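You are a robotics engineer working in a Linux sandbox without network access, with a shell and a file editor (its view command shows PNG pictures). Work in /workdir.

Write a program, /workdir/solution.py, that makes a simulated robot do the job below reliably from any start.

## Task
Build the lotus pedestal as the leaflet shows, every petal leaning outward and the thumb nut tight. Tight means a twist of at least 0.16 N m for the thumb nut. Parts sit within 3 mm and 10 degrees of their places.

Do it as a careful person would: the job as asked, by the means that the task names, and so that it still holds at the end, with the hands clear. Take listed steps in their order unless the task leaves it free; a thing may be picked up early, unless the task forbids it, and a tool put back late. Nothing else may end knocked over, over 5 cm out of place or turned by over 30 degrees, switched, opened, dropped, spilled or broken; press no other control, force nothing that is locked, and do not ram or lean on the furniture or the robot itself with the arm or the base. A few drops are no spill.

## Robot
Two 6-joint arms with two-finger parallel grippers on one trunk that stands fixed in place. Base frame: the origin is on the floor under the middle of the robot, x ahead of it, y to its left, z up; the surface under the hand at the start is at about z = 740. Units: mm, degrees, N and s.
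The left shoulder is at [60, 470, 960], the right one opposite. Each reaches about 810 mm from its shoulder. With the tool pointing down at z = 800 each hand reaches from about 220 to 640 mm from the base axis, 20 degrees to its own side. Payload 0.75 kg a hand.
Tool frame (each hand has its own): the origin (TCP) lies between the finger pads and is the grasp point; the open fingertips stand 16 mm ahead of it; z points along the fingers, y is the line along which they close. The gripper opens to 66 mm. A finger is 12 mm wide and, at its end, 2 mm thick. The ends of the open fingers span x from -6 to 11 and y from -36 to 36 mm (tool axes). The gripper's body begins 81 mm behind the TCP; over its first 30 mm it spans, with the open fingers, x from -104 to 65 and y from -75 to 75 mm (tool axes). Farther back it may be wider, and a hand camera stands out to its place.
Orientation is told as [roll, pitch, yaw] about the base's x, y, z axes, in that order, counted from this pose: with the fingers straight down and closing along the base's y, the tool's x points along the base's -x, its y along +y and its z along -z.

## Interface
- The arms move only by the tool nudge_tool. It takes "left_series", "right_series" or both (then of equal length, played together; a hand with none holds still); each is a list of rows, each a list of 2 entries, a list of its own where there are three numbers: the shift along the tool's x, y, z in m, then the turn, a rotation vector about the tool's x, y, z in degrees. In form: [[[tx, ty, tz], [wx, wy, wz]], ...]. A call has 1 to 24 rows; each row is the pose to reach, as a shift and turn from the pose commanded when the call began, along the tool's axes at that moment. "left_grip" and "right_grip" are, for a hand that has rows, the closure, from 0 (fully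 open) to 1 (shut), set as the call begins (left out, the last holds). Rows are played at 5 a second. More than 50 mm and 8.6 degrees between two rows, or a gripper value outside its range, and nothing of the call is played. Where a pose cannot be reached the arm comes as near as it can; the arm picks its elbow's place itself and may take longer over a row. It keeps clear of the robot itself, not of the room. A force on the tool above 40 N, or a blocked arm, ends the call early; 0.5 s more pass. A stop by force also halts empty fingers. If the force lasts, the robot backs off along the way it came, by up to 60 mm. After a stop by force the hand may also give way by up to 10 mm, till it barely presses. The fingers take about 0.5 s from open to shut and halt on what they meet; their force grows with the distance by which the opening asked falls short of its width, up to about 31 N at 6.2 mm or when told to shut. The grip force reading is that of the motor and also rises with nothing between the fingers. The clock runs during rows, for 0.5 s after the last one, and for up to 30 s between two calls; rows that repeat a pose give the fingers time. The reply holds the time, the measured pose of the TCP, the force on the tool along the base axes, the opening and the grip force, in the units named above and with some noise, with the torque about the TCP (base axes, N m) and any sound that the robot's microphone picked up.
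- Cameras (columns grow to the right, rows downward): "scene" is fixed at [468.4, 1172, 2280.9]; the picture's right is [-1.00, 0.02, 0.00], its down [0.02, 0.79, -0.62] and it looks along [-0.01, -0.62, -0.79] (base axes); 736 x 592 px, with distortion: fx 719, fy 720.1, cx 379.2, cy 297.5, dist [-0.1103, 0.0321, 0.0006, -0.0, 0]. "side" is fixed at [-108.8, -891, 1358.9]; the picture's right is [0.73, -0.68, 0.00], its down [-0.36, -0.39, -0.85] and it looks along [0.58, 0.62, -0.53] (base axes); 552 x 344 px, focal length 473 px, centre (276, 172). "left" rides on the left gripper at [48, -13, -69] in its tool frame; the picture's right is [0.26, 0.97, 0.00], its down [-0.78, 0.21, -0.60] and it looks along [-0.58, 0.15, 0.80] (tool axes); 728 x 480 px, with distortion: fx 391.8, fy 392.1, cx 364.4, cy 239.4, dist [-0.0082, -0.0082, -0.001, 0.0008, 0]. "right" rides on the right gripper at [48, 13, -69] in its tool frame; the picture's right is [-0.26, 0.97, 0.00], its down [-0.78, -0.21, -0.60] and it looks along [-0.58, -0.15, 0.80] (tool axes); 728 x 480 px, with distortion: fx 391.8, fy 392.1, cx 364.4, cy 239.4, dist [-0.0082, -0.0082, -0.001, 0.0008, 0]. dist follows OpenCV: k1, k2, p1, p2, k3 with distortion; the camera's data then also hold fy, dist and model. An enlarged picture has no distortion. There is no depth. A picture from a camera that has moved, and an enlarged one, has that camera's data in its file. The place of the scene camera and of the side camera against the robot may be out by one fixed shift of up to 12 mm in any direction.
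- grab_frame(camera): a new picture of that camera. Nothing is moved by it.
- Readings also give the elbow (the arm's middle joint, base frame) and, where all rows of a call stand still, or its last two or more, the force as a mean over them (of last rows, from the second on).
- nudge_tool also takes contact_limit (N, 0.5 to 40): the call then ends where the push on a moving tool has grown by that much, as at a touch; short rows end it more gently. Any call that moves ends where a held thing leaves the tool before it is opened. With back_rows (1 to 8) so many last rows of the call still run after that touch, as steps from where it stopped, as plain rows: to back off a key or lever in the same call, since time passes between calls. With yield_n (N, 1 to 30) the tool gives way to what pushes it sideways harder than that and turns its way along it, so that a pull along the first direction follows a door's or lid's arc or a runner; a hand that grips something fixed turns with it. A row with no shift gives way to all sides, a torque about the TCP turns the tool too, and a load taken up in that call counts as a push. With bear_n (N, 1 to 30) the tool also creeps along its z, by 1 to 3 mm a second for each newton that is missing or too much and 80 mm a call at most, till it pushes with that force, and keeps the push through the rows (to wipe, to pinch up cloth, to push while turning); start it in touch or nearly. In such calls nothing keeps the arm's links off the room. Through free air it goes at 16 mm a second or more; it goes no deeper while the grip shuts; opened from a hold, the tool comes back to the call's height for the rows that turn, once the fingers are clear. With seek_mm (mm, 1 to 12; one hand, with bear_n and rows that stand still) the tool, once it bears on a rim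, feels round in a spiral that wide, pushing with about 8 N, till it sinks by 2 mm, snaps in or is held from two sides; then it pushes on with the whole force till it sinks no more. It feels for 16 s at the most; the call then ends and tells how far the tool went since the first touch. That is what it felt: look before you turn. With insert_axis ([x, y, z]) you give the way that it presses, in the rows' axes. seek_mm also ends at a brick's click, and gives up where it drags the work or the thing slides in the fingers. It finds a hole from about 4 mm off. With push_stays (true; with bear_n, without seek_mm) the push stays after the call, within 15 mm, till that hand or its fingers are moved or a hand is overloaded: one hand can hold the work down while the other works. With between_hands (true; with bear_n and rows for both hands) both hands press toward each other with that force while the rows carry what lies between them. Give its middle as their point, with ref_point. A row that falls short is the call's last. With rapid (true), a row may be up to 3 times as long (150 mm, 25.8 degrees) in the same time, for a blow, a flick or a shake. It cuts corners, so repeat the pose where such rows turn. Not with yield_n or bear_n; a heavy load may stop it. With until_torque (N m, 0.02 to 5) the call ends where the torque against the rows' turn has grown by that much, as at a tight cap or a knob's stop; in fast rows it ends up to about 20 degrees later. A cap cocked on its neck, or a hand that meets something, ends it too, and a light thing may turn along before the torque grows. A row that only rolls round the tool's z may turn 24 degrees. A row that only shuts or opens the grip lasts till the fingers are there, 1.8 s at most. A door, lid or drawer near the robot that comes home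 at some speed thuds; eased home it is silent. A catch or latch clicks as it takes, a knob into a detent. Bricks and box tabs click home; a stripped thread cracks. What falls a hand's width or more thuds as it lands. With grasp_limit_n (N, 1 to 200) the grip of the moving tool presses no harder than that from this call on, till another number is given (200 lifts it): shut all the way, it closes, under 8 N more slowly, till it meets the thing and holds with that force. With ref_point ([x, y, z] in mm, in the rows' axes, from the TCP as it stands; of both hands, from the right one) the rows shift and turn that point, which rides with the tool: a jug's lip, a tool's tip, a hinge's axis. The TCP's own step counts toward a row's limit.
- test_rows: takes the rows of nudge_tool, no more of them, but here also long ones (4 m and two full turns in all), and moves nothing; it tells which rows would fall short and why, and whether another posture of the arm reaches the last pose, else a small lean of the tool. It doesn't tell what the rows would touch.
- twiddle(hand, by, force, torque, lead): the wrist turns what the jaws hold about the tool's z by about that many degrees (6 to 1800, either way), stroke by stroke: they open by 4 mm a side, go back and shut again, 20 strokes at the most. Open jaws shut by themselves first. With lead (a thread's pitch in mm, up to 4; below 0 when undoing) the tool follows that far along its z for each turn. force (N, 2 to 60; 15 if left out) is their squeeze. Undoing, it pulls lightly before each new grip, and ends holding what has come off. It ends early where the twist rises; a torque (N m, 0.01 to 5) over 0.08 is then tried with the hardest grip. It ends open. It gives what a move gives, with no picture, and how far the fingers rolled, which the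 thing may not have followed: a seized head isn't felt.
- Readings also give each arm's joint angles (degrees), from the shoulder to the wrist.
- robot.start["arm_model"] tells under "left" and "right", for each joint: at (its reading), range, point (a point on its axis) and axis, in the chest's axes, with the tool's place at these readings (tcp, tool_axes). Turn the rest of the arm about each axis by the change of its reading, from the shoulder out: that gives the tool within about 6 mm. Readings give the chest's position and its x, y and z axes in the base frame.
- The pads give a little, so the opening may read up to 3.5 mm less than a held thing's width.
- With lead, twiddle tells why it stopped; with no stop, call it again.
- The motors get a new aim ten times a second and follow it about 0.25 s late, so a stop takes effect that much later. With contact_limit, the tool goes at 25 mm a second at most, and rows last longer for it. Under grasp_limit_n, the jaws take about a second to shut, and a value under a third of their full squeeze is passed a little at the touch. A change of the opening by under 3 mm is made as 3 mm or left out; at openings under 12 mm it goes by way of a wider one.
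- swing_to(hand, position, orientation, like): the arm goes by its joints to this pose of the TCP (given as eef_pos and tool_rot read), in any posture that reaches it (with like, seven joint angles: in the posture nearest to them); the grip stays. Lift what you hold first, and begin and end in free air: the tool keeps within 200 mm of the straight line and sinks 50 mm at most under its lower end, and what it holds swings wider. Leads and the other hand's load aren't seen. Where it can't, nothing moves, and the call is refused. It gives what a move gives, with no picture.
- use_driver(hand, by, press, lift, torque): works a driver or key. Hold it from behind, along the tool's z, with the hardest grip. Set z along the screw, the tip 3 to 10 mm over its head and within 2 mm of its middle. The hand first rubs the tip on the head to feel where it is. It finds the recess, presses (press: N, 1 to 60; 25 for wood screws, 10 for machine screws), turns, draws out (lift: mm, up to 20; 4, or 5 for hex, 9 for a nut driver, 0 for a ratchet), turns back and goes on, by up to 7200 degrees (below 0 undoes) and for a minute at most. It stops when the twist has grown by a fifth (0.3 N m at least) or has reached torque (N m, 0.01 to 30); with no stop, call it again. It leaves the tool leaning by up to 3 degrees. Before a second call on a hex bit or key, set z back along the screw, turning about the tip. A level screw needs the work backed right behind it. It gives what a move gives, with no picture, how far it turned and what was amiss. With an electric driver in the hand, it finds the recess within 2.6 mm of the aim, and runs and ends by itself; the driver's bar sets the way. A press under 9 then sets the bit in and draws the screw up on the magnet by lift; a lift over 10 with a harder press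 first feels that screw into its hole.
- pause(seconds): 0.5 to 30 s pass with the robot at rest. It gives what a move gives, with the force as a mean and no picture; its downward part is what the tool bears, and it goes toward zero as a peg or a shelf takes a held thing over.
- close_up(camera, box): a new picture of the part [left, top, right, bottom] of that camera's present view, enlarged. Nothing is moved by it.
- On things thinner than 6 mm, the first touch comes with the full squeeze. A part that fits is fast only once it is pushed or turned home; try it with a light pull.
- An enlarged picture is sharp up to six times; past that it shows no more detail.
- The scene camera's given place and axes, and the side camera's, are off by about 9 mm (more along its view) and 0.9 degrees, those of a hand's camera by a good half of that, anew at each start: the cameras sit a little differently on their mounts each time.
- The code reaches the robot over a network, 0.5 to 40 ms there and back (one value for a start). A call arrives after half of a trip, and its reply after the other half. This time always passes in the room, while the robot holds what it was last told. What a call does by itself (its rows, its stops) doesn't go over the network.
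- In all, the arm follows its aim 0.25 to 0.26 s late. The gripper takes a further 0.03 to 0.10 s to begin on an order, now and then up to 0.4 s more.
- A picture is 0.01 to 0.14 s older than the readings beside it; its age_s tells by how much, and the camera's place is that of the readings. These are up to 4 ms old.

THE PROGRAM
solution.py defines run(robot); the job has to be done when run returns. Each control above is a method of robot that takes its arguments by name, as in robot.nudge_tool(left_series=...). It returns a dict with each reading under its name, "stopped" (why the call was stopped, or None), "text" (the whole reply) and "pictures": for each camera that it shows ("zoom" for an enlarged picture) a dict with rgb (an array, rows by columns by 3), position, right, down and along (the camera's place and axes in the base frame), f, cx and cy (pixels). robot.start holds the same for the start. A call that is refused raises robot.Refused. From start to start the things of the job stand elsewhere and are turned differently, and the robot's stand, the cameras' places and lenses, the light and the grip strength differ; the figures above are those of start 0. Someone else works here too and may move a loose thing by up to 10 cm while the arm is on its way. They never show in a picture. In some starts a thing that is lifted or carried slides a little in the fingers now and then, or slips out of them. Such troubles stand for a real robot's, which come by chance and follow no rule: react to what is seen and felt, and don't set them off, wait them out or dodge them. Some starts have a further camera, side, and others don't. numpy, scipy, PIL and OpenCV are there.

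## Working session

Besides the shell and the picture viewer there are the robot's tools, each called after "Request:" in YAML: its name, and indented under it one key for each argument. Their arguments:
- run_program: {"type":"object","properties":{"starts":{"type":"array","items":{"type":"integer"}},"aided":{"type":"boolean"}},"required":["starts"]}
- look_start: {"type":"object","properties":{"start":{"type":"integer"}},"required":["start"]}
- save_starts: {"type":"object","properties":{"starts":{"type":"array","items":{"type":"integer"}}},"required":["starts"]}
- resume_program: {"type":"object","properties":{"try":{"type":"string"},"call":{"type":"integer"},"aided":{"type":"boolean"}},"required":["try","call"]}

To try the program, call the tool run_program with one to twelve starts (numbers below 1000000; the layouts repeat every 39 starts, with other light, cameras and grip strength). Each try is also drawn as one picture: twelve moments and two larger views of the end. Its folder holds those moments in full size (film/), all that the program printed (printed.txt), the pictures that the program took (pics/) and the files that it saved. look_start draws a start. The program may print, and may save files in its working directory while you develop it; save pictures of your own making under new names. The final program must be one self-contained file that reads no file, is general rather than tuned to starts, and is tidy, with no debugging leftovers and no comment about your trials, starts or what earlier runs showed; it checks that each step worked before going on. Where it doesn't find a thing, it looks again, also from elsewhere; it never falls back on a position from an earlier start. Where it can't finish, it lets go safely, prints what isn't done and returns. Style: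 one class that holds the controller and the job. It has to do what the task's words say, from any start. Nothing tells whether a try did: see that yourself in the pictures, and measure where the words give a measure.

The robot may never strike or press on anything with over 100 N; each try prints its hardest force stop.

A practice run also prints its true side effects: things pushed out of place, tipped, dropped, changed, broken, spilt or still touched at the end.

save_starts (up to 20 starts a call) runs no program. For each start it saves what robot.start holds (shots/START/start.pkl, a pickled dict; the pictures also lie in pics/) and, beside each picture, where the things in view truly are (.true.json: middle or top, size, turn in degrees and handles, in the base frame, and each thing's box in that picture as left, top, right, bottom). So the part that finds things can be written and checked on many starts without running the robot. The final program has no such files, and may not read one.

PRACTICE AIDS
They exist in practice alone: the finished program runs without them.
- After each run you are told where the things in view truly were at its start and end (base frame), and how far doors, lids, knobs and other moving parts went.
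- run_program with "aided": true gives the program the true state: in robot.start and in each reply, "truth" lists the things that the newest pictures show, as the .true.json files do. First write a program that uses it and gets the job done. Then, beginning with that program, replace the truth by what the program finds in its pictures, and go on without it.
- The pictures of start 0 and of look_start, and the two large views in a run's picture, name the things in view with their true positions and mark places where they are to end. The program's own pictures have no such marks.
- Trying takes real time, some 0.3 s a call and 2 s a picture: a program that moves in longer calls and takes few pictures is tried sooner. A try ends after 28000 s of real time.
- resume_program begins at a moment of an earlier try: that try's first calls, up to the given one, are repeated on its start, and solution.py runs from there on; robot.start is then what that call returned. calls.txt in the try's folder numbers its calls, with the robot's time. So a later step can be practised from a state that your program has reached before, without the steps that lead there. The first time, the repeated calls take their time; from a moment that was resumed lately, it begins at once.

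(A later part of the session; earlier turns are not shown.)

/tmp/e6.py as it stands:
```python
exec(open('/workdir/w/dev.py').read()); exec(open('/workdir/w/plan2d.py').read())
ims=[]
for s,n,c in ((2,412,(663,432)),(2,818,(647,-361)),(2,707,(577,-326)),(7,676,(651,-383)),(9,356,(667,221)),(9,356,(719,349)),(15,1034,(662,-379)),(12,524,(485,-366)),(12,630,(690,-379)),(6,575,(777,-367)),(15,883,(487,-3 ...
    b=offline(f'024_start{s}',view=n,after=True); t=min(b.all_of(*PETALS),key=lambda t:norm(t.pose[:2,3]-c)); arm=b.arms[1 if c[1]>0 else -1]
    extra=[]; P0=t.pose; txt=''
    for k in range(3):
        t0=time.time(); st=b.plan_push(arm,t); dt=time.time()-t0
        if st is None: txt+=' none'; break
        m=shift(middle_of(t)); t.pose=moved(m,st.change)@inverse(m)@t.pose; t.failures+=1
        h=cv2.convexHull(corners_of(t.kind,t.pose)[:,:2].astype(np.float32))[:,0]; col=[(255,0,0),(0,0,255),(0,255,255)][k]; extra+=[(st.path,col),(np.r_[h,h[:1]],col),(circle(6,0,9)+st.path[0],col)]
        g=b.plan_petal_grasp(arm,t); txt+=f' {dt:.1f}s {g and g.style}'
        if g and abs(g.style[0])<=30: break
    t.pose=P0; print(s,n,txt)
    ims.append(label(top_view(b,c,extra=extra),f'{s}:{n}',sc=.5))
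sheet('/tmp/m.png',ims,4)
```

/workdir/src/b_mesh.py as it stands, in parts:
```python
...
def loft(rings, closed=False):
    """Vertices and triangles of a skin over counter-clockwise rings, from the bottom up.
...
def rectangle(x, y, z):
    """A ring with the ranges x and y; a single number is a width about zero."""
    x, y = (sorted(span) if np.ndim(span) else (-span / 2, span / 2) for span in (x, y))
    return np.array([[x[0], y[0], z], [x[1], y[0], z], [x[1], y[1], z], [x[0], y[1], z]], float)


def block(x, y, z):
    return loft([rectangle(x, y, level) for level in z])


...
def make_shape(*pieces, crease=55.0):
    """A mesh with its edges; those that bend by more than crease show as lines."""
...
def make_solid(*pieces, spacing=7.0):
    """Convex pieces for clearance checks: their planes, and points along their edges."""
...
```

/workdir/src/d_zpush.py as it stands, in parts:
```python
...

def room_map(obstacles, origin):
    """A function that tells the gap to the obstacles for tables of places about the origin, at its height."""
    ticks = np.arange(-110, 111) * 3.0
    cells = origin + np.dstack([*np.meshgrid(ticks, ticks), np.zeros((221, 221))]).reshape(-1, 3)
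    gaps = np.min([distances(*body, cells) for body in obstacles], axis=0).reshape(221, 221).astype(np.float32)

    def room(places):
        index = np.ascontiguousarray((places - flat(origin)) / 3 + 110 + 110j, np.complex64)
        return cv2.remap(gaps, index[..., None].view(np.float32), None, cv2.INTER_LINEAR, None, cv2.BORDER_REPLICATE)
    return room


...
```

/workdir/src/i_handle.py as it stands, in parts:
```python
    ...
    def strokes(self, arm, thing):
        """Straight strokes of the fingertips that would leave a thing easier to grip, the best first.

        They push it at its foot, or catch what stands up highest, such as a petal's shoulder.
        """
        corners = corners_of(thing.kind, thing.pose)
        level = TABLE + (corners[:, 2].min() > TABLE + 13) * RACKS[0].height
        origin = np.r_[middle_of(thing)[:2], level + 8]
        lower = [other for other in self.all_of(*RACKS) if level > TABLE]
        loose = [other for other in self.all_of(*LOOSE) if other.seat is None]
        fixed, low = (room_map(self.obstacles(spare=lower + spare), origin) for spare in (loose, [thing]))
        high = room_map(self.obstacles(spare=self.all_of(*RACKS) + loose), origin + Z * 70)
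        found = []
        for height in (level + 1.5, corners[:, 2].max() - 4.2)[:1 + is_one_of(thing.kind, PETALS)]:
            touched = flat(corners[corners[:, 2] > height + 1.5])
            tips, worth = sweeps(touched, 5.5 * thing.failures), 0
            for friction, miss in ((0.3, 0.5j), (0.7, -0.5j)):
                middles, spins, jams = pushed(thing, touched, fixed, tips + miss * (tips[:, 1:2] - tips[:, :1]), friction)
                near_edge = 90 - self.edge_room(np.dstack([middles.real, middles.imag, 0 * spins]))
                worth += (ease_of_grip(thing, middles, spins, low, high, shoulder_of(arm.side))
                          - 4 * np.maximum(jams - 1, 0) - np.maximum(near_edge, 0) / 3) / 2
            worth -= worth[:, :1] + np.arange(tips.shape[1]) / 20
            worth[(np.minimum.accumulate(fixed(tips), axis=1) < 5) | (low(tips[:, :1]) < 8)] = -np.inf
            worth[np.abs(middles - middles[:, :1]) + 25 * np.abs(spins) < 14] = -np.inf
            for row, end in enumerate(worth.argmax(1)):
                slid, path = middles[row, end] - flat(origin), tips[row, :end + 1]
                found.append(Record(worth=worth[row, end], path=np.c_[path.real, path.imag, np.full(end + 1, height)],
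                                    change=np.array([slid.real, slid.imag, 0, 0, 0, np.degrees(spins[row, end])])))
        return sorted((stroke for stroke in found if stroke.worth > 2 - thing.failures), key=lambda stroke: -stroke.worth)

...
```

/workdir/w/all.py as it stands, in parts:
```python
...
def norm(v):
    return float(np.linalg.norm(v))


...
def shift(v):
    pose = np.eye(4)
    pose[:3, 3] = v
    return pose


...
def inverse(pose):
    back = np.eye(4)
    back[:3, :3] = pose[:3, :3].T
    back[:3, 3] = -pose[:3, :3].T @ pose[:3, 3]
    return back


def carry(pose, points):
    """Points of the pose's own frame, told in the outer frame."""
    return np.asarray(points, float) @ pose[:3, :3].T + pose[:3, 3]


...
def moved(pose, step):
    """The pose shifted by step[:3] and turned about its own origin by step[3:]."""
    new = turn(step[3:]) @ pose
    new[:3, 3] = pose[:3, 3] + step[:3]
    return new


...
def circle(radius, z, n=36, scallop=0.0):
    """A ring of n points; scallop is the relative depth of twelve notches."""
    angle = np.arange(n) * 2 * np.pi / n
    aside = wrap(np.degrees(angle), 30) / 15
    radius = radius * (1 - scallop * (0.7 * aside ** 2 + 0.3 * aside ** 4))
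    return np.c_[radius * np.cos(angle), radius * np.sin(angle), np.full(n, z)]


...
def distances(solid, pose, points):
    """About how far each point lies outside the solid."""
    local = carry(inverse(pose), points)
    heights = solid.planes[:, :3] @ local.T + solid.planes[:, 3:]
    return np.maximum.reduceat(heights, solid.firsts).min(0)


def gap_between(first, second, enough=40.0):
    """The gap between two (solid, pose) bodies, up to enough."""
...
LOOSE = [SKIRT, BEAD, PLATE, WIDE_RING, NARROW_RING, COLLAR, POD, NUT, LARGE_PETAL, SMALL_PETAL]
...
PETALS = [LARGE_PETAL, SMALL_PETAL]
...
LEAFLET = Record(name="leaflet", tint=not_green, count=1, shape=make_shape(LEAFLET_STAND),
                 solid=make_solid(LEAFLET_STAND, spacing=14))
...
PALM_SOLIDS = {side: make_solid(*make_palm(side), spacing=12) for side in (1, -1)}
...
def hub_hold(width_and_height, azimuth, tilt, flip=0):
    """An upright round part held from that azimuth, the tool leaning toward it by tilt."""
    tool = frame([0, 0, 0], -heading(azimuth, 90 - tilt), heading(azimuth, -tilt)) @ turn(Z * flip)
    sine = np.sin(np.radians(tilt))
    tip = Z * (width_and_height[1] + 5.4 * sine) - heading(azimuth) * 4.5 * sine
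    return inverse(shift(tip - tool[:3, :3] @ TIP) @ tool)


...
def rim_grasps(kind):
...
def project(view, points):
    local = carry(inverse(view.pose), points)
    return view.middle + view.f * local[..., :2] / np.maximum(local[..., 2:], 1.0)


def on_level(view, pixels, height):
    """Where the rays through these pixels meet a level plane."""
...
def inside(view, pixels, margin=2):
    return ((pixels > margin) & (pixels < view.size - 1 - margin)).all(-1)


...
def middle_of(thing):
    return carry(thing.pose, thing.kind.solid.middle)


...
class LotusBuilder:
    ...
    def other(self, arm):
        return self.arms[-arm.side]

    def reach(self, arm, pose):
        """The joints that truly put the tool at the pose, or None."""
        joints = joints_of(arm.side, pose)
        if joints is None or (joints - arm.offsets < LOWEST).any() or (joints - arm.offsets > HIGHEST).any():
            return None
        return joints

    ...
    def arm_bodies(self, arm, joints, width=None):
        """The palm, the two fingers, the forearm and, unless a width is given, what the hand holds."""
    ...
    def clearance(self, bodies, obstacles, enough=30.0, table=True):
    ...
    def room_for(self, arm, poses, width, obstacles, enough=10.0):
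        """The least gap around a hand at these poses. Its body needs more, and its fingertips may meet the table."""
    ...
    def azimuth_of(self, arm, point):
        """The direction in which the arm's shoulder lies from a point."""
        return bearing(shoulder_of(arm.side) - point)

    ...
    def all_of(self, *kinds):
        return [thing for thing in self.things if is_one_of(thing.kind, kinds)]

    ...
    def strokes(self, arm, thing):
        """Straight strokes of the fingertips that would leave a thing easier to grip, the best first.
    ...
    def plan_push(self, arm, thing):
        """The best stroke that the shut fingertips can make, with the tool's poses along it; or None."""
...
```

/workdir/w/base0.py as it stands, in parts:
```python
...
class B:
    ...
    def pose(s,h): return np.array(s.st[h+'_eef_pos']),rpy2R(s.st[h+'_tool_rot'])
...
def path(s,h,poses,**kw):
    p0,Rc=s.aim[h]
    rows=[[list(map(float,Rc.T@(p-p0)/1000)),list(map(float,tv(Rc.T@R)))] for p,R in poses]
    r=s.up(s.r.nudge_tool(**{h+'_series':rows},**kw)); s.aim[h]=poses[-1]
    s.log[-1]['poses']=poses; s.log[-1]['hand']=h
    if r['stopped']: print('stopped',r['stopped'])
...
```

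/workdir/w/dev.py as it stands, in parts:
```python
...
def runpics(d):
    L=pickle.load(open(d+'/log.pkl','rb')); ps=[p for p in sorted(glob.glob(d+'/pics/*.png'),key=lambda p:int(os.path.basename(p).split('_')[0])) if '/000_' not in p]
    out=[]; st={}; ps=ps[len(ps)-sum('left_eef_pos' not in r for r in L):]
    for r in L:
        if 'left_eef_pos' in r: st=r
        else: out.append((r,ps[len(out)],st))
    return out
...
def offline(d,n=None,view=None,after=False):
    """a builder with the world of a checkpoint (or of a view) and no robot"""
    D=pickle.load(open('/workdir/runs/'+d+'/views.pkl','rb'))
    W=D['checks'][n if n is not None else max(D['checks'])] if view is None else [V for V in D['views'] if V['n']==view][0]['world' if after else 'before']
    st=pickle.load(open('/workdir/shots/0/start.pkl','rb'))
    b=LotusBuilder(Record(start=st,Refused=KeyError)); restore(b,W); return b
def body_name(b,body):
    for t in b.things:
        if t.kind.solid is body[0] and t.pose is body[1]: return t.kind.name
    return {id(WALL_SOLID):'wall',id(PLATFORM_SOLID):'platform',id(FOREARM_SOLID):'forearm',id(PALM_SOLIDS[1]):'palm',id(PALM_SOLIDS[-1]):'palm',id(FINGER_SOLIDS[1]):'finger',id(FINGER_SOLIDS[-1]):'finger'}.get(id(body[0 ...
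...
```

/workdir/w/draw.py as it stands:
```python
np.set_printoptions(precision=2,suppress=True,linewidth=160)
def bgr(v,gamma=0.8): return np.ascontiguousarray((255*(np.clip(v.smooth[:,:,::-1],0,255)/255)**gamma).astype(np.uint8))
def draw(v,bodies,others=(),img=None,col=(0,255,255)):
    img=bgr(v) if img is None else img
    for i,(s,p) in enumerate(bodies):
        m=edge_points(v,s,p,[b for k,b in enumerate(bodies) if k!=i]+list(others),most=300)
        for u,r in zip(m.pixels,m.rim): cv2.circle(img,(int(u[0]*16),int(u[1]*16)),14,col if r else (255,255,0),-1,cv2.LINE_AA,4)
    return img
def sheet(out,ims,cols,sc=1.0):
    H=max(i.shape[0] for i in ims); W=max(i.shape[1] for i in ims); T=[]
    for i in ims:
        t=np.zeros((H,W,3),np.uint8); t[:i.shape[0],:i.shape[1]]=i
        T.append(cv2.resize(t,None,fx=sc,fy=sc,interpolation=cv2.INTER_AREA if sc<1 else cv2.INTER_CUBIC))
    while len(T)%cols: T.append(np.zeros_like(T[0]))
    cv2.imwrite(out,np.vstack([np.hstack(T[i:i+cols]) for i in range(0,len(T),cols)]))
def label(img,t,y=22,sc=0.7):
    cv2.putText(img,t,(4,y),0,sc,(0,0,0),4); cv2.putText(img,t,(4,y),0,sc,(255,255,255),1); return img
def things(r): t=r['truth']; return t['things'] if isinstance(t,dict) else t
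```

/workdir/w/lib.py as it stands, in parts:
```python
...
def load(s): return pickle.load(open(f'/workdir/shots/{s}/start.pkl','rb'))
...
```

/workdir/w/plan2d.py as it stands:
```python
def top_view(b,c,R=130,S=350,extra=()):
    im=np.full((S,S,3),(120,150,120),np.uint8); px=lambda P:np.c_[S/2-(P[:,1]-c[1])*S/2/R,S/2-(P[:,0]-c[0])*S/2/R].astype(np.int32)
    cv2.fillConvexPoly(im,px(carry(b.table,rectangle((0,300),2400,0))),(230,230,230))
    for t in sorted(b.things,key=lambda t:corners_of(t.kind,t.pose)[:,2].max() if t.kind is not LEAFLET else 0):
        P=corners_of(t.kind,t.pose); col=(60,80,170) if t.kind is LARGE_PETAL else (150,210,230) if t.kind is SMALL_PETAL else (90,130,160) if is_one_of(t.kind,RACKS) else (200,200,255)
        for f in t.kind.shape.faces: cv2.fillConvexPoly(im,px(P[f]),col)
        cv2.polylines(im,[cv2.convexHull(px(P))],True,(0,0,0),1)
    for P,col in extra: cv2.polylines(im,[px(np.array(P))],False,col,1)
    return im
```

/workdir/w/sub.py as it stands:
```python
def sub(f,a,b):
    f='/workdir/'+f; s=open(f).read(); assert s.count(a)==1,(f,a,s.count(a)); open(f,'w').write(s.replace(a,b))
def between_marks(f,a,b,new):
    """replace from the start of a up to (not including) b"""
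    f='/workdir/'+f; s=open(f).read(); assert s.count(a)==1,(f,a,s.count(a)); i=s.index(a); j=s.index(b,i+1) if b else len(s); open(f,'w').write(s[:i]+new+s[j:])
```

View /tmp/m.png

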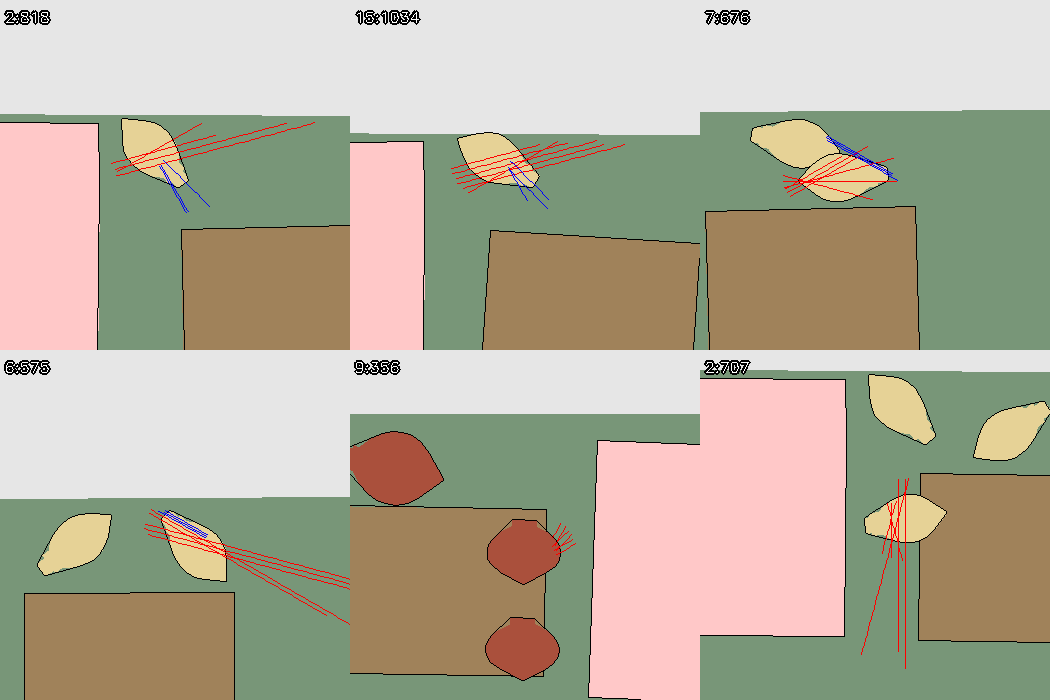

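```bash
cd /workdir; cat > /tmp/a.py <<'E'
exec(open('/workdir/w/dev.py').read()); exec(open('/workdir/w/plan2d.py').read())
for s,n,c in ((2,818,(647,-361)),(15,1034,(662,-379)),(6,575,(777,-367)),(7,676,(651,-383))):
    self=b=offline(f'024_start{s}',view=n,after=True); thing=t=min(b.all_of(*PETALS),key=lambda t:norm(t.pose[:2,3]-c)); arm=b.arms[1 if c[1]>0 else -1]
    S=b.strokes(arm,t); print(s,n,'wall',b.table[:2,3].round(),'mid',middle_of(t).round(), 'leaf',b.all_of(LEAFLET)[0].pose[:3,3].round())
    obstacles = self.obstacles(arm)
    fixed = self.obstacles(arm, [other for other in self.all_of(*LOOSE) if other.seat is None])
    toward = self.azimuth_of(arm, middle_of(thing))
    styles = [Record(cost=0,style=(tilt,aside,flip,roll),hold=hub_hold((0, 0), toward + aside, tilt, flip + roll))
              for tilt in (10, 22, 31, 38, 45,52,60) for aside in range(-80, 81, 10) for flip in (0, 180) for roll in (0, 20, -20,40,-40)]
    for st in [x for x in S if x.path[0,2]>745][:2]+S[:1]:
        res=[]
        for y in styles:
            ps=[shift(p)@inverse(y.hold) for p in st.path[[0,-1]]]
            r=self.room_for(arm,ps,0,fixed)
            if r>-3: res.append((round(r,1),round(self.room_for(arm,[ps[0]@shift(-Z*k) for k in (0,12,40)],0,obstacles),1),y.style))
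        res.sort(reverse=True); print(' ',st.path[[0,-1]].round().tolist(),len(res),res[:5])
E
python3 /tmp/a.py
```

```text
2 818 wall [693. -93.] mid [ 664. -345.  744.] leaf [494. -92. 742.]
  [[654.0, -351.0, 747.0], [620.0, -371.0, 747.0]] 82 [(-0.1, -4.4, (60, 30, 0, 0)), (-0.2, -0.2, (45, -60, 180, -20)), (-0.2, -3.8, (45, 40, 180, -40)), (-0.3, -0.3, (31, -30, 0, -40)), (-0.4, -0.8, (10, -60, 180, 0))]
  [[654.0, -350.0, 747.0], [619.0, -370.0, 747.0]] 89 [(-0.0, -0.0, (22, -60, 180, 40)), (-0.0, -3.8, (52, 20, 0, -20)), (-0.1, -0.1, (60, -20, 0, -40)), (-0.1, -0.1, (22, -40, 0, 40)), (-0.1, -5.9, (60, 40, 0, 40))]
  [[646.0, -318.0, 742.0], [686.0, -465.0, 742.0]] 62 [(-0.0, -0.0, (31, 10, 0, 20)), (-0.1, -0.1, (52, 20, 180, 20)), (-0.1, -0.2, (60, 50, 180, 20)), (-0.2, -0.2, (22, 50, 180, 0)), (-0.3, 1.4, (38, 40, 180, -20))]
15 1034 wall [694. -92.] mid [ 673. -358.  744.] leaf [496. -92. 743.]
  [[666.0, -367.0, 747.0], [637.0, -396.0, 747.0]] 134 [(2.0, -2.2, (31, 20, 180, 20)), (0.7, 0.3, (31, 10, 180, -20)), (0.7, -0.8, (31, 20, 180, 0)), (0.7, -2.4, (38, 20, 180, 20)), (0.5, 0.2, (31, 0, 180, -40))]
  [[667.0, -367.0, 747.0], [643.0, -381.0, 747.0]] 140 [(3.0, -2.3, (38, 20, 180, 20)), (2.9, -1.2, (38, 30, 180, 20)), (2.1, -1.9, (38, 30, 180, 40)), (1.7, 0.4, (31, 0, 180, -40)), (1.4, 0.2, (31, 10, 180, -20))]
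  [[655.0, -329.0, 742.0], [684.0, -437.0, 742.0]] 93 [(-0.0, -0.0, (52, 60, 180, -20)), (-0.0, -0.0, (31, 10, 180, -20)), (-0.1, -0.1, (52, 60, 0, 0)), (-0.1, -0.1, (31, -40, 180, 0)), (-0.1, -0.1, (22, 10, 0, 40))]
6 575 wall [796.  13.] mid [ 760. -383.  745.] leaf [570.   4. 741.]
  [[788.0, -360.0, 748.0], [770.0, -391.0, 748.0]] 0 []
  [[786.0, -359.0, 748.0], [768.0, -390.0, 748.0]] 0 []
  [[788.0, -349.0, 742.0], [698.0, -505.0, 742.0]] 0 []
7 676 wall [697.  13.] mid [ 649. -359.  742.] leaf [489.  -8. 742.]
  [[651.0, -395.0, 746.0], [679.0, -347.0, 746.0]] 260 [(5.1, 0.3, (31, -20, 180, 0)), (4.8, -0.0, (31, -10, 180, 0)), (4.6, -0.4, (38, -50, 180, -20)), (4.0, -0.3, (31, -30, 180, 0)), (3.7, 0.7, (31, 0, 180, 20))]
  [[647.0, -400.0, 746.0], [677.0, -348.0, 746.0]] 322 [(2.9, 2.3, (31, -30, 180, -20)), (2.7, 2.3, (31, -10, 180, 0)), (2.4, 1.0, (38, -50, 180, -20)), (2.3, 2.3, (31, -30, 180, 0)), (2.3, 1.8, (31, -20, 180, 0))]
  [[638.0, -318.0, 742.0], [672.0, -377.0, 742.0]] 312 [(-0.0, -0.0, (31, 30, 180, 0)), (-0.0, -0.0, (22, 20, 180, 0)), (-0.1, -0.1, (45, 50, 180, 0)), (-0.1, -0.1, (38, -30, 0, 40)), (-0.1, -0.1, (10, 80, 0, -40))]
```

```bash
cd /workdir; ls runs/024_start2/d08*.jpg | head -20; rm -f /tmp/m.png; python3 - <<'E'
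import cv2,numpy as np,glob
a=cv2.imread('shots/2/pics/000_scene.png') if glob.glob('shots/2/pics/000_scene.png') else cv2.imread(glob.glob('shots/2/pics/*scene.png')[0])
s=glob.glob('shots/*/pics/*side.png')[0]; print(s)
b=cv2.imread(s); c=cv2.imread('runs/024_start2/d0818.jpg')
a=cv2.resize(a[60:420,100:600],None,fx=1.3,fy=1.3); c=cv2.resize(c,(710,468))
cv2.imwrite('/tmp/m.png',np.hstack([a,c]))
E
```

```text
runs/024_start2/d0801.jpg
runs/024_start2/d0805.jpg
runs/024_start2/d0807.jpg
runs/024_start2/d0812.jpg
runs/024_start2/d0815.jpg
runs/024_start2/d0818.jpg
runs/024_start2/d0826.jpg
runs/024_start2/d0828.jpg
runs/024_start2/d0832.jpg
runs/024_start2/d0834.jpg
runs/024_start2/d0837.jpg
runs/024_start2/d0839.jpg
runs/024_start2/d0841.jpg
runs/024_start2/d0843.jpg
runs/024_start2/d0845.jpg
runs/024_start2/d0847.jpg
runs/024_start2/d0849.jpg
runs/024_start2/d0854.jpg
runs/024_start2/d0858.jpg
runs/024_start2/d0867.jpg
shots/3/pics/000_side.png
```

View /tmp/m.png

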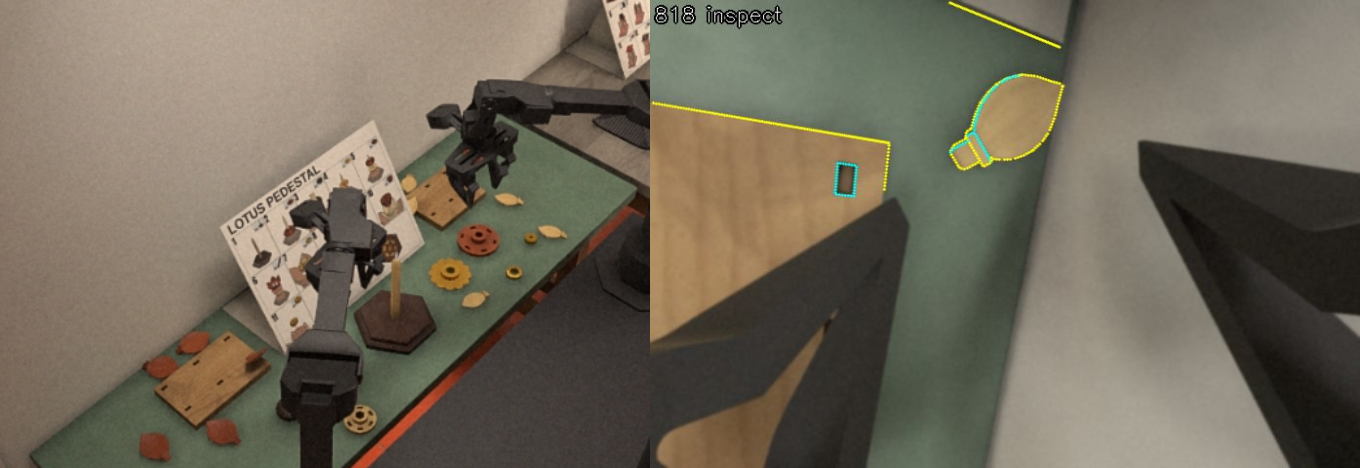

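```bash
cd /workdir; rm -f /tmp/m.png; cat > /tmp/a.py <<'E'
exec(open('/workdir/w/dev.py').read())
import glob
best=[]
for s in (2,15,7,9,12,6):
    D=pickle.load(open(f'runs/024_start{s}/views.pkl','rb'))
    for V in D['views']:
        L=[p for n,p,_ in V['before']['things'] if n=='leaflet']
        if not L: continue
        c=carry(inverse(L[0]),V['pose'][:3,3]); sg=np.sign(c[1])
        v=Record(pose=V['pose'],f=V['f'],middle=V['middle'],size=np.array([728,480]))
        P=carry(L[0],[[140,sg*200,60],[100,sg*200,120],[180,sg*150,10]]); px=project(v,P)
        if inside(v,px,30).all() and (carry(inverse(V['pose']),P)[:,2]>0).all(): best.append((abs(c[1])-211-0.5*abs(c[0]-120)-0.3*c[2],s,V['n']))
best.sort(reverse=True); print(best[:6])
ims=[cv2.resize(cv2.imread(f'runs/024_start{s}/d{n:04d}.jpg'),(520,343)) for _,s,n in best[:4]]
for k in (3,5):
    f=glob.glob('shots/*/pics/000_side.png')[k]; ims.append(cv2.resize(cv2.imread(f)[20:220,120:423],(520,343)))
cv2.imwrite('/tmp/m.png',np.vstack([np.hstack(ims[:3]),np.hstack(ims[3:])]))
E
python3 /tmp/a.py
```

```text
[(np.float64(317.8512696860762), 7, 686), (np.float64(314.5807995834812), 7, 696), (np.float64(292.0584364818442), 7, 727), (np.float64(218.4896296469508), 9, 467), (np.float64(194.60776532882383), 2, 2584), (np.float64(188.8903665876328), 15, 500)]
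```

View /tmp/m.png

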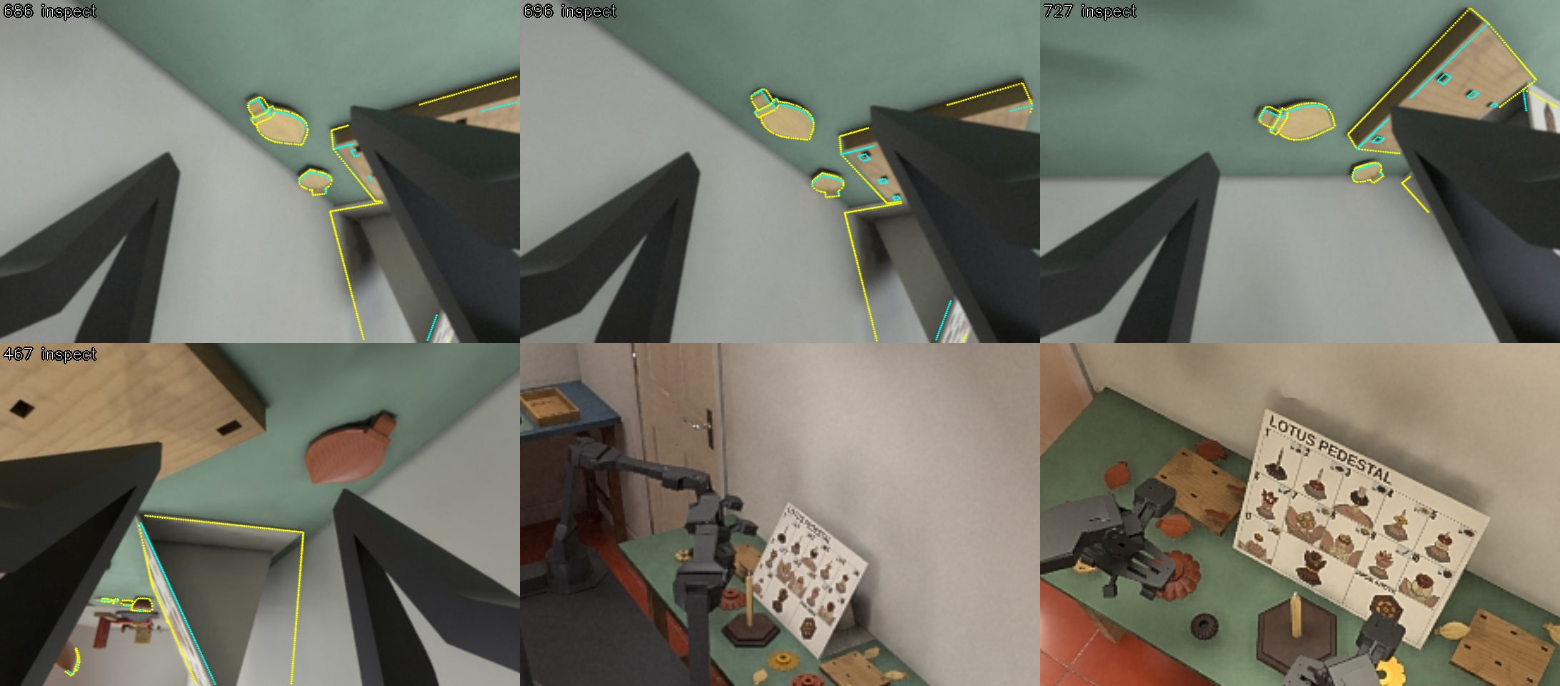

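```bash
cd /workdir; rm -f /tmp/m.png; sed -n 1,40p w/dev.py | cut -c1-200; cat > /tmp/a.py <<'E'
exec(open('/workdir/w/dev.py').read())
D=pickle.load(open(f'runs/024_start9/views.pkl','rb')); V=[V for V in D['views'] if V['n']==467][0]
L=[p for n,p,_ in V['before']['things'] if n=='leaflet'][0]
v=Record(pose=V['pose'],f=V['f'],middle=V['middle'],size=np.array([728,480]))
for px in ((160,531),(272,551),(300,536)):
    p=np.array([px[0],px[1]-343])*1.4; print(px,carry(inverse(L),on_level(v,p,743)).round())
E
python3 /tmp/a.py
```

```text
import sys,json,pickle,glob,time,os
for f in sorted(glob.glob('/workdir/src/[a-z]_*.py')): pass
exec(compile(''.join(open(f).read() for f in sorted(glob.glob('/workdir/src/[a-z]_*.py'))),'/workdir/w/all.py','exec'))
open('/workdir/w/all.py','w').write(''.join(open(f).read() for f in sorted(glob.glob('/workdir/src/[a-z]_*.py'))))
exec(open('/workdir/w/draw.py').read())
def loadview(path):
    j=json.load(open(path[:-4]+'.json')); j['rgb']=cv2.imread(path)[:,:,::-1].copy()
    v=make_view(j); v.path=path
    return v
def runpics(d):
    L=pickle.load(open(d+'/log.pkl','rb')); ps=[p for p in sorted(glob.glob(d+'/pics/*.png'),key=lambda p:int(os.path.basename(p).split('_')[0])) if '/000_' not in p]
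    out=[]; st={}; ps=ps[len(ps)-sum('left_eef_pos' not in r for r in L):]
    for r in L:
        if 'left_eef_pos' in r: st=r
        else: out.append((r,ps[len(out)],st))
    return out
def fitdims(make,par,sig,items,tint=None,rounds=(10,6,4,4,3),slack=(8,8,8,3,3,5),extra=None):
    """joint fit of shape parameters and poses; items=[view,pose,others]"""
    par=np.array(par,float); p0=par.copy(); sig=np.array(sig,float); n=len(par)
    E=[it[1].copy() for it in items]
    for reach in rounds:
        D=[]; cache={}
        for it in items:
            v,pose,oth=it[:3]; key=tuple(it[3:])
            if key not in cache:
                S=make(par,*key); cache[key]=S,[(make(par+np.eye(n)[k]*0.01,*key).points-S.points)/0.01 for k in range(n)]
            S,dV=cache[key]
            m=edge_points(v,S,pose,oth,most=600); e,t=m.edges,m.part
            if len(t)<3: D.append((np.zeros((1,4)),np.zeros((1,4)),np.zeros((1,6)),np.zeros((1,n)))); continue
            off,w=edges_across(v,m,reach,tint); J=pixel_rates(v,m,pose[:3,3])
            Jp=np.array([(((d[e[:,0]]*(1-t)+d[e[:,1]]*t)@pose[:3,:3].T)*J[:,:3]).sum(1) for d in dV]).T
            D.append((off,w,J,Jp))
        x=np.zeros(n+6*len(items))
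        for sg in np.geomspace(reach/2,max(reach/6,0.7),7):
            H=np.zeros((len(x),len(x))); g=np.zeros(len(x)); sup=[]
            H[:n,:n]=np.diag(1/sig**2); g[:n]=-(par+x[:n]-p0)/sig**2
            if extra is not None:
                r0=extra(par+x[:n]); A=np.array([(extra(par+x[:n]+np.eye(n)[k]*0.01)-r0)/0.01 for k in range(n)]).T
                H[:n,:n]+=A.T@A; g[:n]-=A.T@r0
            for i,(off,w,J,Jp) in enumerate(D):
(160, 531) [ 23. 167.  -0.]
(272, 551) [179. 130.   1.]
(300, 536) [192. 200.   1.]
```

```bash
cd /workdir; rm -f /tmp/m.png; cat > /tmp/a.py <<'E'
exec(open('/workdir/w/dev.py').read())
ims=[]
for s,n,box in ((9,467,(150,200,490,480)),(7,686,(420,240,728,480)),(2,2584,None),(15,500,None)):
    D=pickle.load(open(f'runs/024_start{s}/views.pkl','rb')); V=[V for V in D['views'] if V['n']==n][0]
    L=[p for n_,p,_ in V['before']['things'] if n_=='leaflet'][0]
    v=Record(pose=V['pose'],f=V['f'],middle=V['middle'],size=np.array([728,480]))
    p=[p for r,p,_ in runpics(f'runs/024_start{s}') if r['n']==n][0]; im=cv2.resize(np.clip(cv2.imread(p)*1.7,0,255).astype(np.uint8),None,fx=2,fy=2)
    sg=np.sign(carry(inverse(L),V['pose'][:3,3])[1])
    for y in (211,171,131,91):
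        for x in (0,50,100,150,191):
            q=project(v,carry(L,[x,sg*y,1]))*2; cv2.circle(im,tuple(q.astype(int)),2,(0,0,255) if y in(211,131) else (255,0,0),-1)
    c=project(v,carry(L,[120,sg*170,40]))*2; x0,y0=np.clip(c-[260,220],0,[1456-520,960-440]).astype(int); ims.append(im[y0:y0+440,x0:x0+520])
cv2.imwrite('/tmp/m.png',np.vstack([np.hstack(ims[:2]),np.hstack(ims[2:])]))
E
python3 /tmp/a.py
```

```text
(no output)
```

View /tmp/m.png

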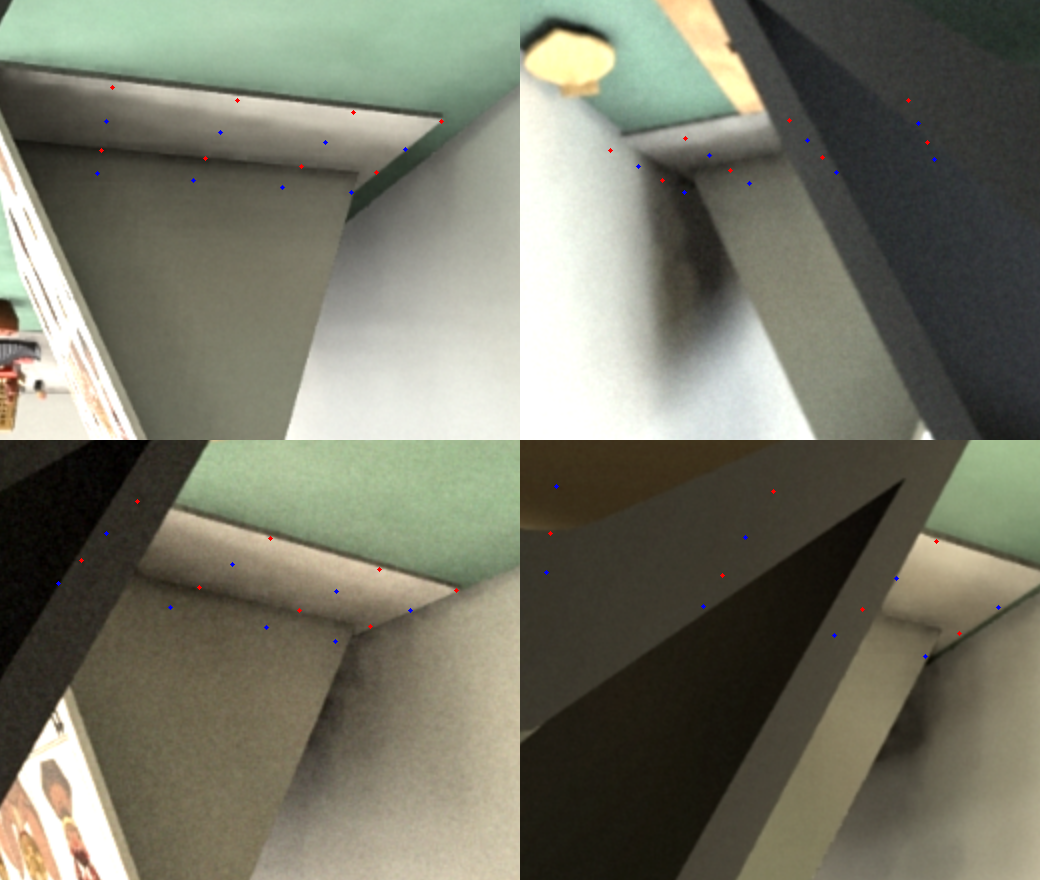

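```bash
cd /workdir; cat > /tmp/ed.py <<'E'
exec(open('/workdir/w/sub.py').read())
between_marks('src/c_parts.py','LEAFLET_STAND =','WALL_SOLID =','''LEAFLET = Record(name="leaflet", tint=not_green, count=1,
                 shape=make_shape(loft([rectangle((0, 191), 423, 0), rectangle((148, 150), 423, 255)])),
                 solid=make_solid(block((0, 191), 423, (-2, 6)),
                                  loft([rectangle((0, 7), 423, 0), rectangle((148, 155), 423, 255)]),
                                  loft([rectangle((7, 184), 262, 0), rectangle((150, 155), 262, 255)]), spacing=14))
''')
E
python3 /tmp/ed.py; grep -n "def make_solid" -A42 src/b_mesh.py; rm -f /tmp/m.png; python3 /tmp/e6.py
```

```text
101:def make_solid(*pieces, spacing=7.0):
102-    """Convex pieces for clearance checks: their planes, and points along their edges."""
103-    planes, dots = [], []
104-    for points, faces in pieces:
105-        normals = []
106-        for normal in face_normals(points, faces):
107-            if norm(normal) > 0.5 and all(normal @ other < 0.985 for other in normals):
108-                normals.append(normal)
109-        planes.append(np.c_[normals, -(points @ np.transpose(normals)).max(0)])
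110-        mesh = make_shape((points, faces), crease=10)
111-        for a, b in points[mesh.edges[mesh.sharp]]:
112-            dots.append(np.linspace(a, b, int(np.ceil(norm(b - a) / spacing)) + 1))
113-    dots = np.vstack(dots)
114-    dots = dots[np.unique(np.round(dots / (0.4 * spacing)), axis=0, return_index=True)[1]]
115-    middle = (dots.max(0) + dots.min(0)) / 2
116-    return Record(planes=np.vstack(planes), firsts=np.cumsum([0] + [len(p) for p in planes[:-1]]), dots=dots,
117-                  middle=middle, radius=np.linalg.norm(dots - middle, axis=1).max())
118-
119-
120-def distances(solid, pose, points):
121-    """About how far each point lies outside the solid."""
122-    local = carry(inverse(pose), points)
123-    heights = solid.planes[:, :3] @ local.T + solid.planes[:, 3:]
124-    return np.maximum.reduceat(heights, solid.firsts).min(0)
125-
126-
127-def gap_between(first, second, enough=40.0):
128-    """The gap between two (solid, pose) bodies, up to enough."""
129-    gap = enough
130-    middles = [carry(pose, solid.middle) for solid, pose in (first, second)]
131-    if norm(middles[0] - middles[1]) < first[0].radius + second[0].radius + enough:
132-        for (solid, pose), (other, other_pose), middle in zip((first, second), (second, first), middles):
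133-            dots = carry(other_pose, other.dots)
134-            dots = dots[((dots - middle) ** 2).sum(1) < (solid.radius + enough) ** 2]
135-            if len(dots):
136-                gap = min(gap, distances(solid, pose, dots).min())
137-    return float(gap)
138-
139-
2 412  1.0s (0, 28, 0)
2 818  1.3s None none
2 707  none
7 676  1.2s None none
9 356  none
9 356  1.6s (30, 28, 0)
15 1034  1.4s (-15, -40, 0)
12 524  1.1s (0, 0, 180)
12 630  1.2s (-15, 28, 0)
6 575  none
15 883  2.5s (30, 28, 180)
15 418  none
```

View /tmp/m.png

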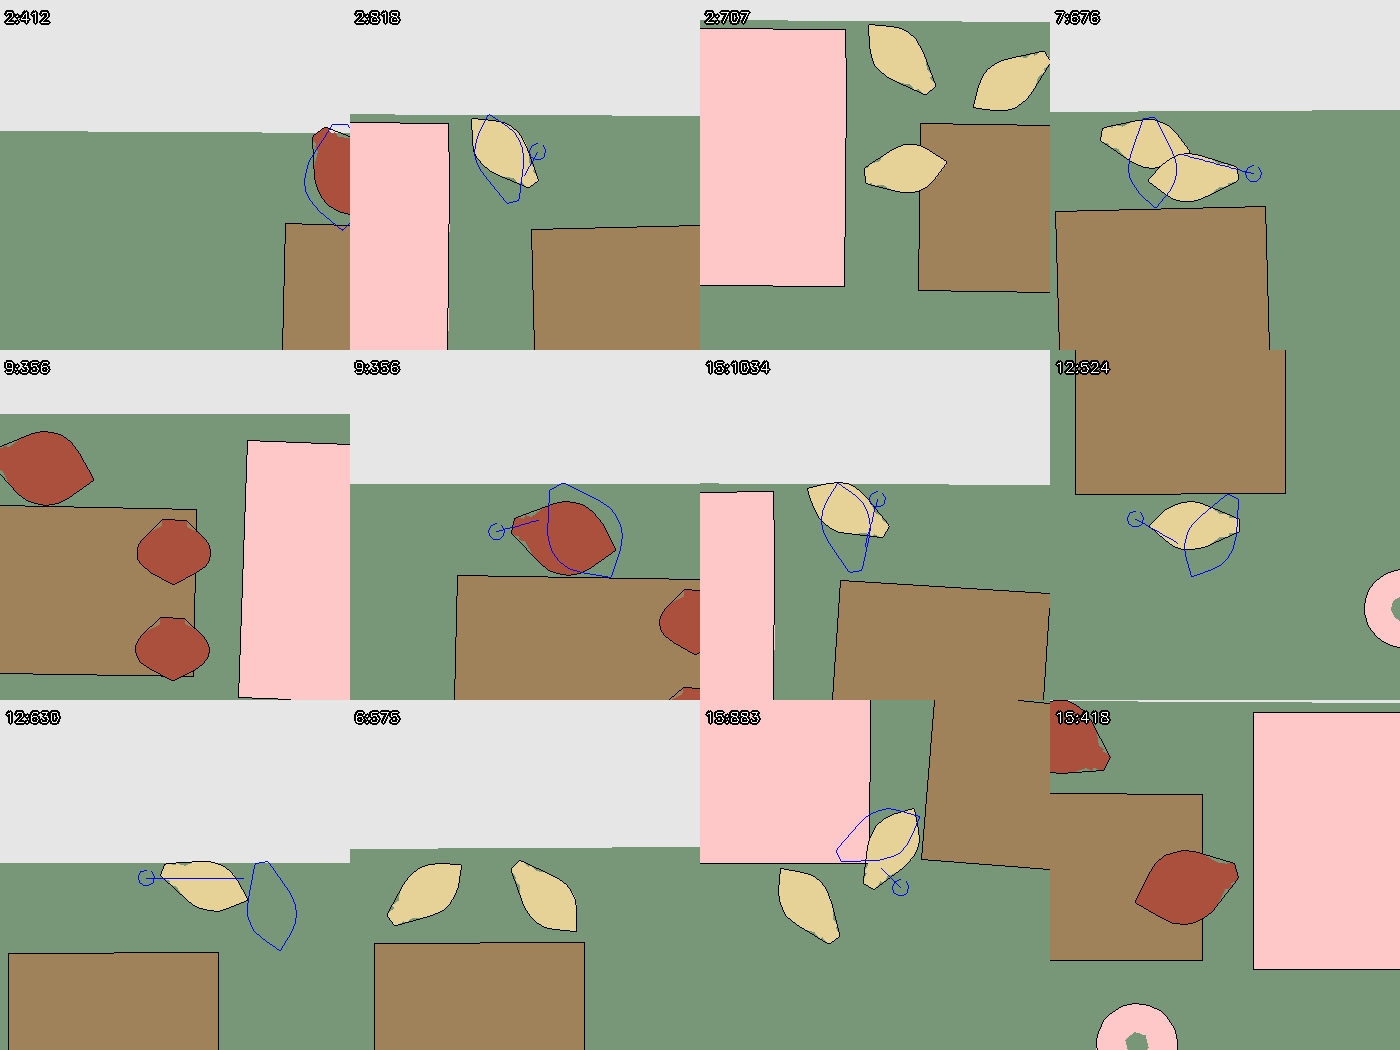

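```bash
cd /workdir; cat > /tmp/a.py <<'E'
exec(open('/workdir/w/dev.py').read()); exec(open('/workdir/w/plan2d.py').read())
s,n,c=(2,818,(647,-361))
self=b=offline(f'024_start{s}',view=n,after=True); thing=t=min(b.all_of(*PETALS),key=lambda t:norm(t.pose[:2,3]-c)); arm=b.arms[1 if c[1]>0 else -1]
st=b.plan_push(arm,t); m=shift(middle_of(t)); t.pose=moved(m,st.change)@inverse(m)@t.pose; t.failures+=1
G=rim_grasps(t.kind); res=[]
for g in G:
    g.pose=t.pose@inverse(g.hold); q=b.reach(arm,g.pose)
    if q is None: continue
    bodies=b.arm_bodies(arm,q,g.width+2*g.spare)
    gs=sorted((round(gap_between(x,o,20)-(6 if x[0] is PALM_SOLIDS[-1] else 0),1),body_name(b,x),body_name(b,o)) for x in bodies for o in b.obstacles(arm,[t]))
    res.append((gs[0][0],g.style,gs[:2],round(b.clearance(bodies[1:3],[]),1)))
res.sort(key=lambda r:-r[0])
for r in res[:8]: print(r)
print([(round(x.worth),round(x.path[0,2]-740),x.change.round()[[0,1,5]].tolist()) for x in b.strokes(arm,t)[:12]])
E
python3 /tmp/a.py
```

```text
(4.1, (15, -28, 180), [(4.1, 'finger', 'leaflet'), (4.2, 'palm', 'wall')], np.float64(0.7))
(4.0, (15, -28, 180), [(4.0, 'finger', 'leaflet'), (4.2, 'palm', 'wall')], np.float64(-0.1))
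(2.3, (15, -40, 0), [(2.3, 'finger', 'leaflet'), (7.0, 'palm', 'leaflet')], np.float64(0.7))
(2.2, (15, -40, 0), [(2.2, 'finger', 'leaflet'), (7.0, 'palm', 'leaflet')], np.float64(-0.1))
(2.0, (15, -50, 0), [(2.0, 'finger', 'leaflet'), (4.5, 'finger', 'small rack')], np.float64(0.7))
(1.9, (15, -50, 0), [(1.9, 'finger', 'leaflet'), (3.8, 'finger', 'small rack')], np.float64(-0.1))
(1.7, (15, -28, 180), [(1.7, 'finger', 'leaflet'), (4.2, 'palm', 'wall')], np.float64(0.7))
(1.6, (0, -28, 180), [(1.6, 'palm', 'wall'), (2.8, 'finger', 'leaflet')], np.float64(-0.2))
[(6, 2, [-0.0, -105.0, 0.0]), (2, 2, [-1.0, -66.0, -21.0])]
```

```bash
cd /workdir; cat >> /tmp/a.py <<'E'
for g in G:
    if g.style==(15,-28,180) or g.style==(15,-40,0):
        for back,w in ((12,0),(26,0),(48,0),(48,66)):
            q=b.reach(arm,g.pose@shift(-Z*back)); bodies=b.arm_bodies(arm,q,w or g.width+2*g.spare)
            print(g.style,back,w,sorted((round(gap_between(x,o,20)-(6 if x[0] is PALM_SOLIDS[-1] else 0),1),body_name(b,x),body_name(b,o)) for x in bodies for o in b.obstacles(arm,[t]))[:2])
E
python3 /tmp/a.py | tail -32 | awk 'NR<=4 || (NR>16 && NR<=20)'
```

```text
(15, -28, 180) 12 0 [(4.3, 'finger', 'leaflet'), (6.8, 'palm', 'leaflet')]
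(15, -28, 180) 26 0 [(5.8, 'palm', 'leaflet'), (14.0, 'palm', 'base')]
(15, -28, 180) 48 0 [(-7.5, 'palm', 'leaflet'), (11.8, 'finger', 'leaflet')]
(15, -28, 180) 48 66 [(-7.5, 'palm', 'leaflet'), (11.7, 'finger', 'leaflet')]
(15, -40, 0) 12 0 [(4.3, 'finger', 'leaflet'), (7.0, 'palm', 'leaflet')]
(15, -40, 0) 26 0 [(-2.8, 'palm', 'leaflet'), (12.1, 'finger', 'leaflet')]
(15, -40, 0) 48 0 [(-15.6, 'palm', 'leaflet'), (3.6, 'finger', 'leaflet')]
(15, -40, 0) 48 66 [(-15.6, 'palm', 'leaflet'), (3.5, 'finger', 'leaflet')]
```

```bash
cd /workdir; cat > /tmp/ed.py <<'E'
exec(open('/workdir/w/sub.py').read())
between_marks('src/d_zpush.py','def room_map','    def room(places)','''def room_map(obstacles, origin, heights=(0,)):
    """A function that tells the least gap to the obstacles, at these heights over the origin, for tables of places."""
    ticks = np.arange(-110, 111) * 3.0
    cells = origin + np.stack(np.meshgrid(ticks, ticks, heights), -1).reshape(-1, 3)
    gaps = np.min([distances(*body, cells) for body in obstacles], axis=0).reshape(221, 221, -1).min(2).astype(np.float32)

''')
sub('src/i_handle.py','origin + Z * 70)','origin, (70, 130, 190))')
sub('src/i_handle.py','''                          - 4 * np.maximum(jams - 1, 0) - np.maximum(near_edge, 0) / 3) / 2''','''                          - np.maximum([4 * jams - 4, near_edge / 3, 15 - low(middles)], 0).sum(0)) / 2''')
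E
python3 /tmp/ed.py; rm -f /tmp/m.png; python3 /tmp/e6.py
```

```text
2 412  1.5s (0, 28, 0)
2 818  none
2 707  1.7s (-15, 40, 0)
7 676  1.9s None none
9 356  none
9 356  2.0s (30, 28, 0)
15 1034  2.3s None none
12 524  1.5s (0, 0, 180)
12 630  1.4s (-15, 28, 0)
6 575  none
15 883  3.1s (30, 15, 180)
15 418  none
```

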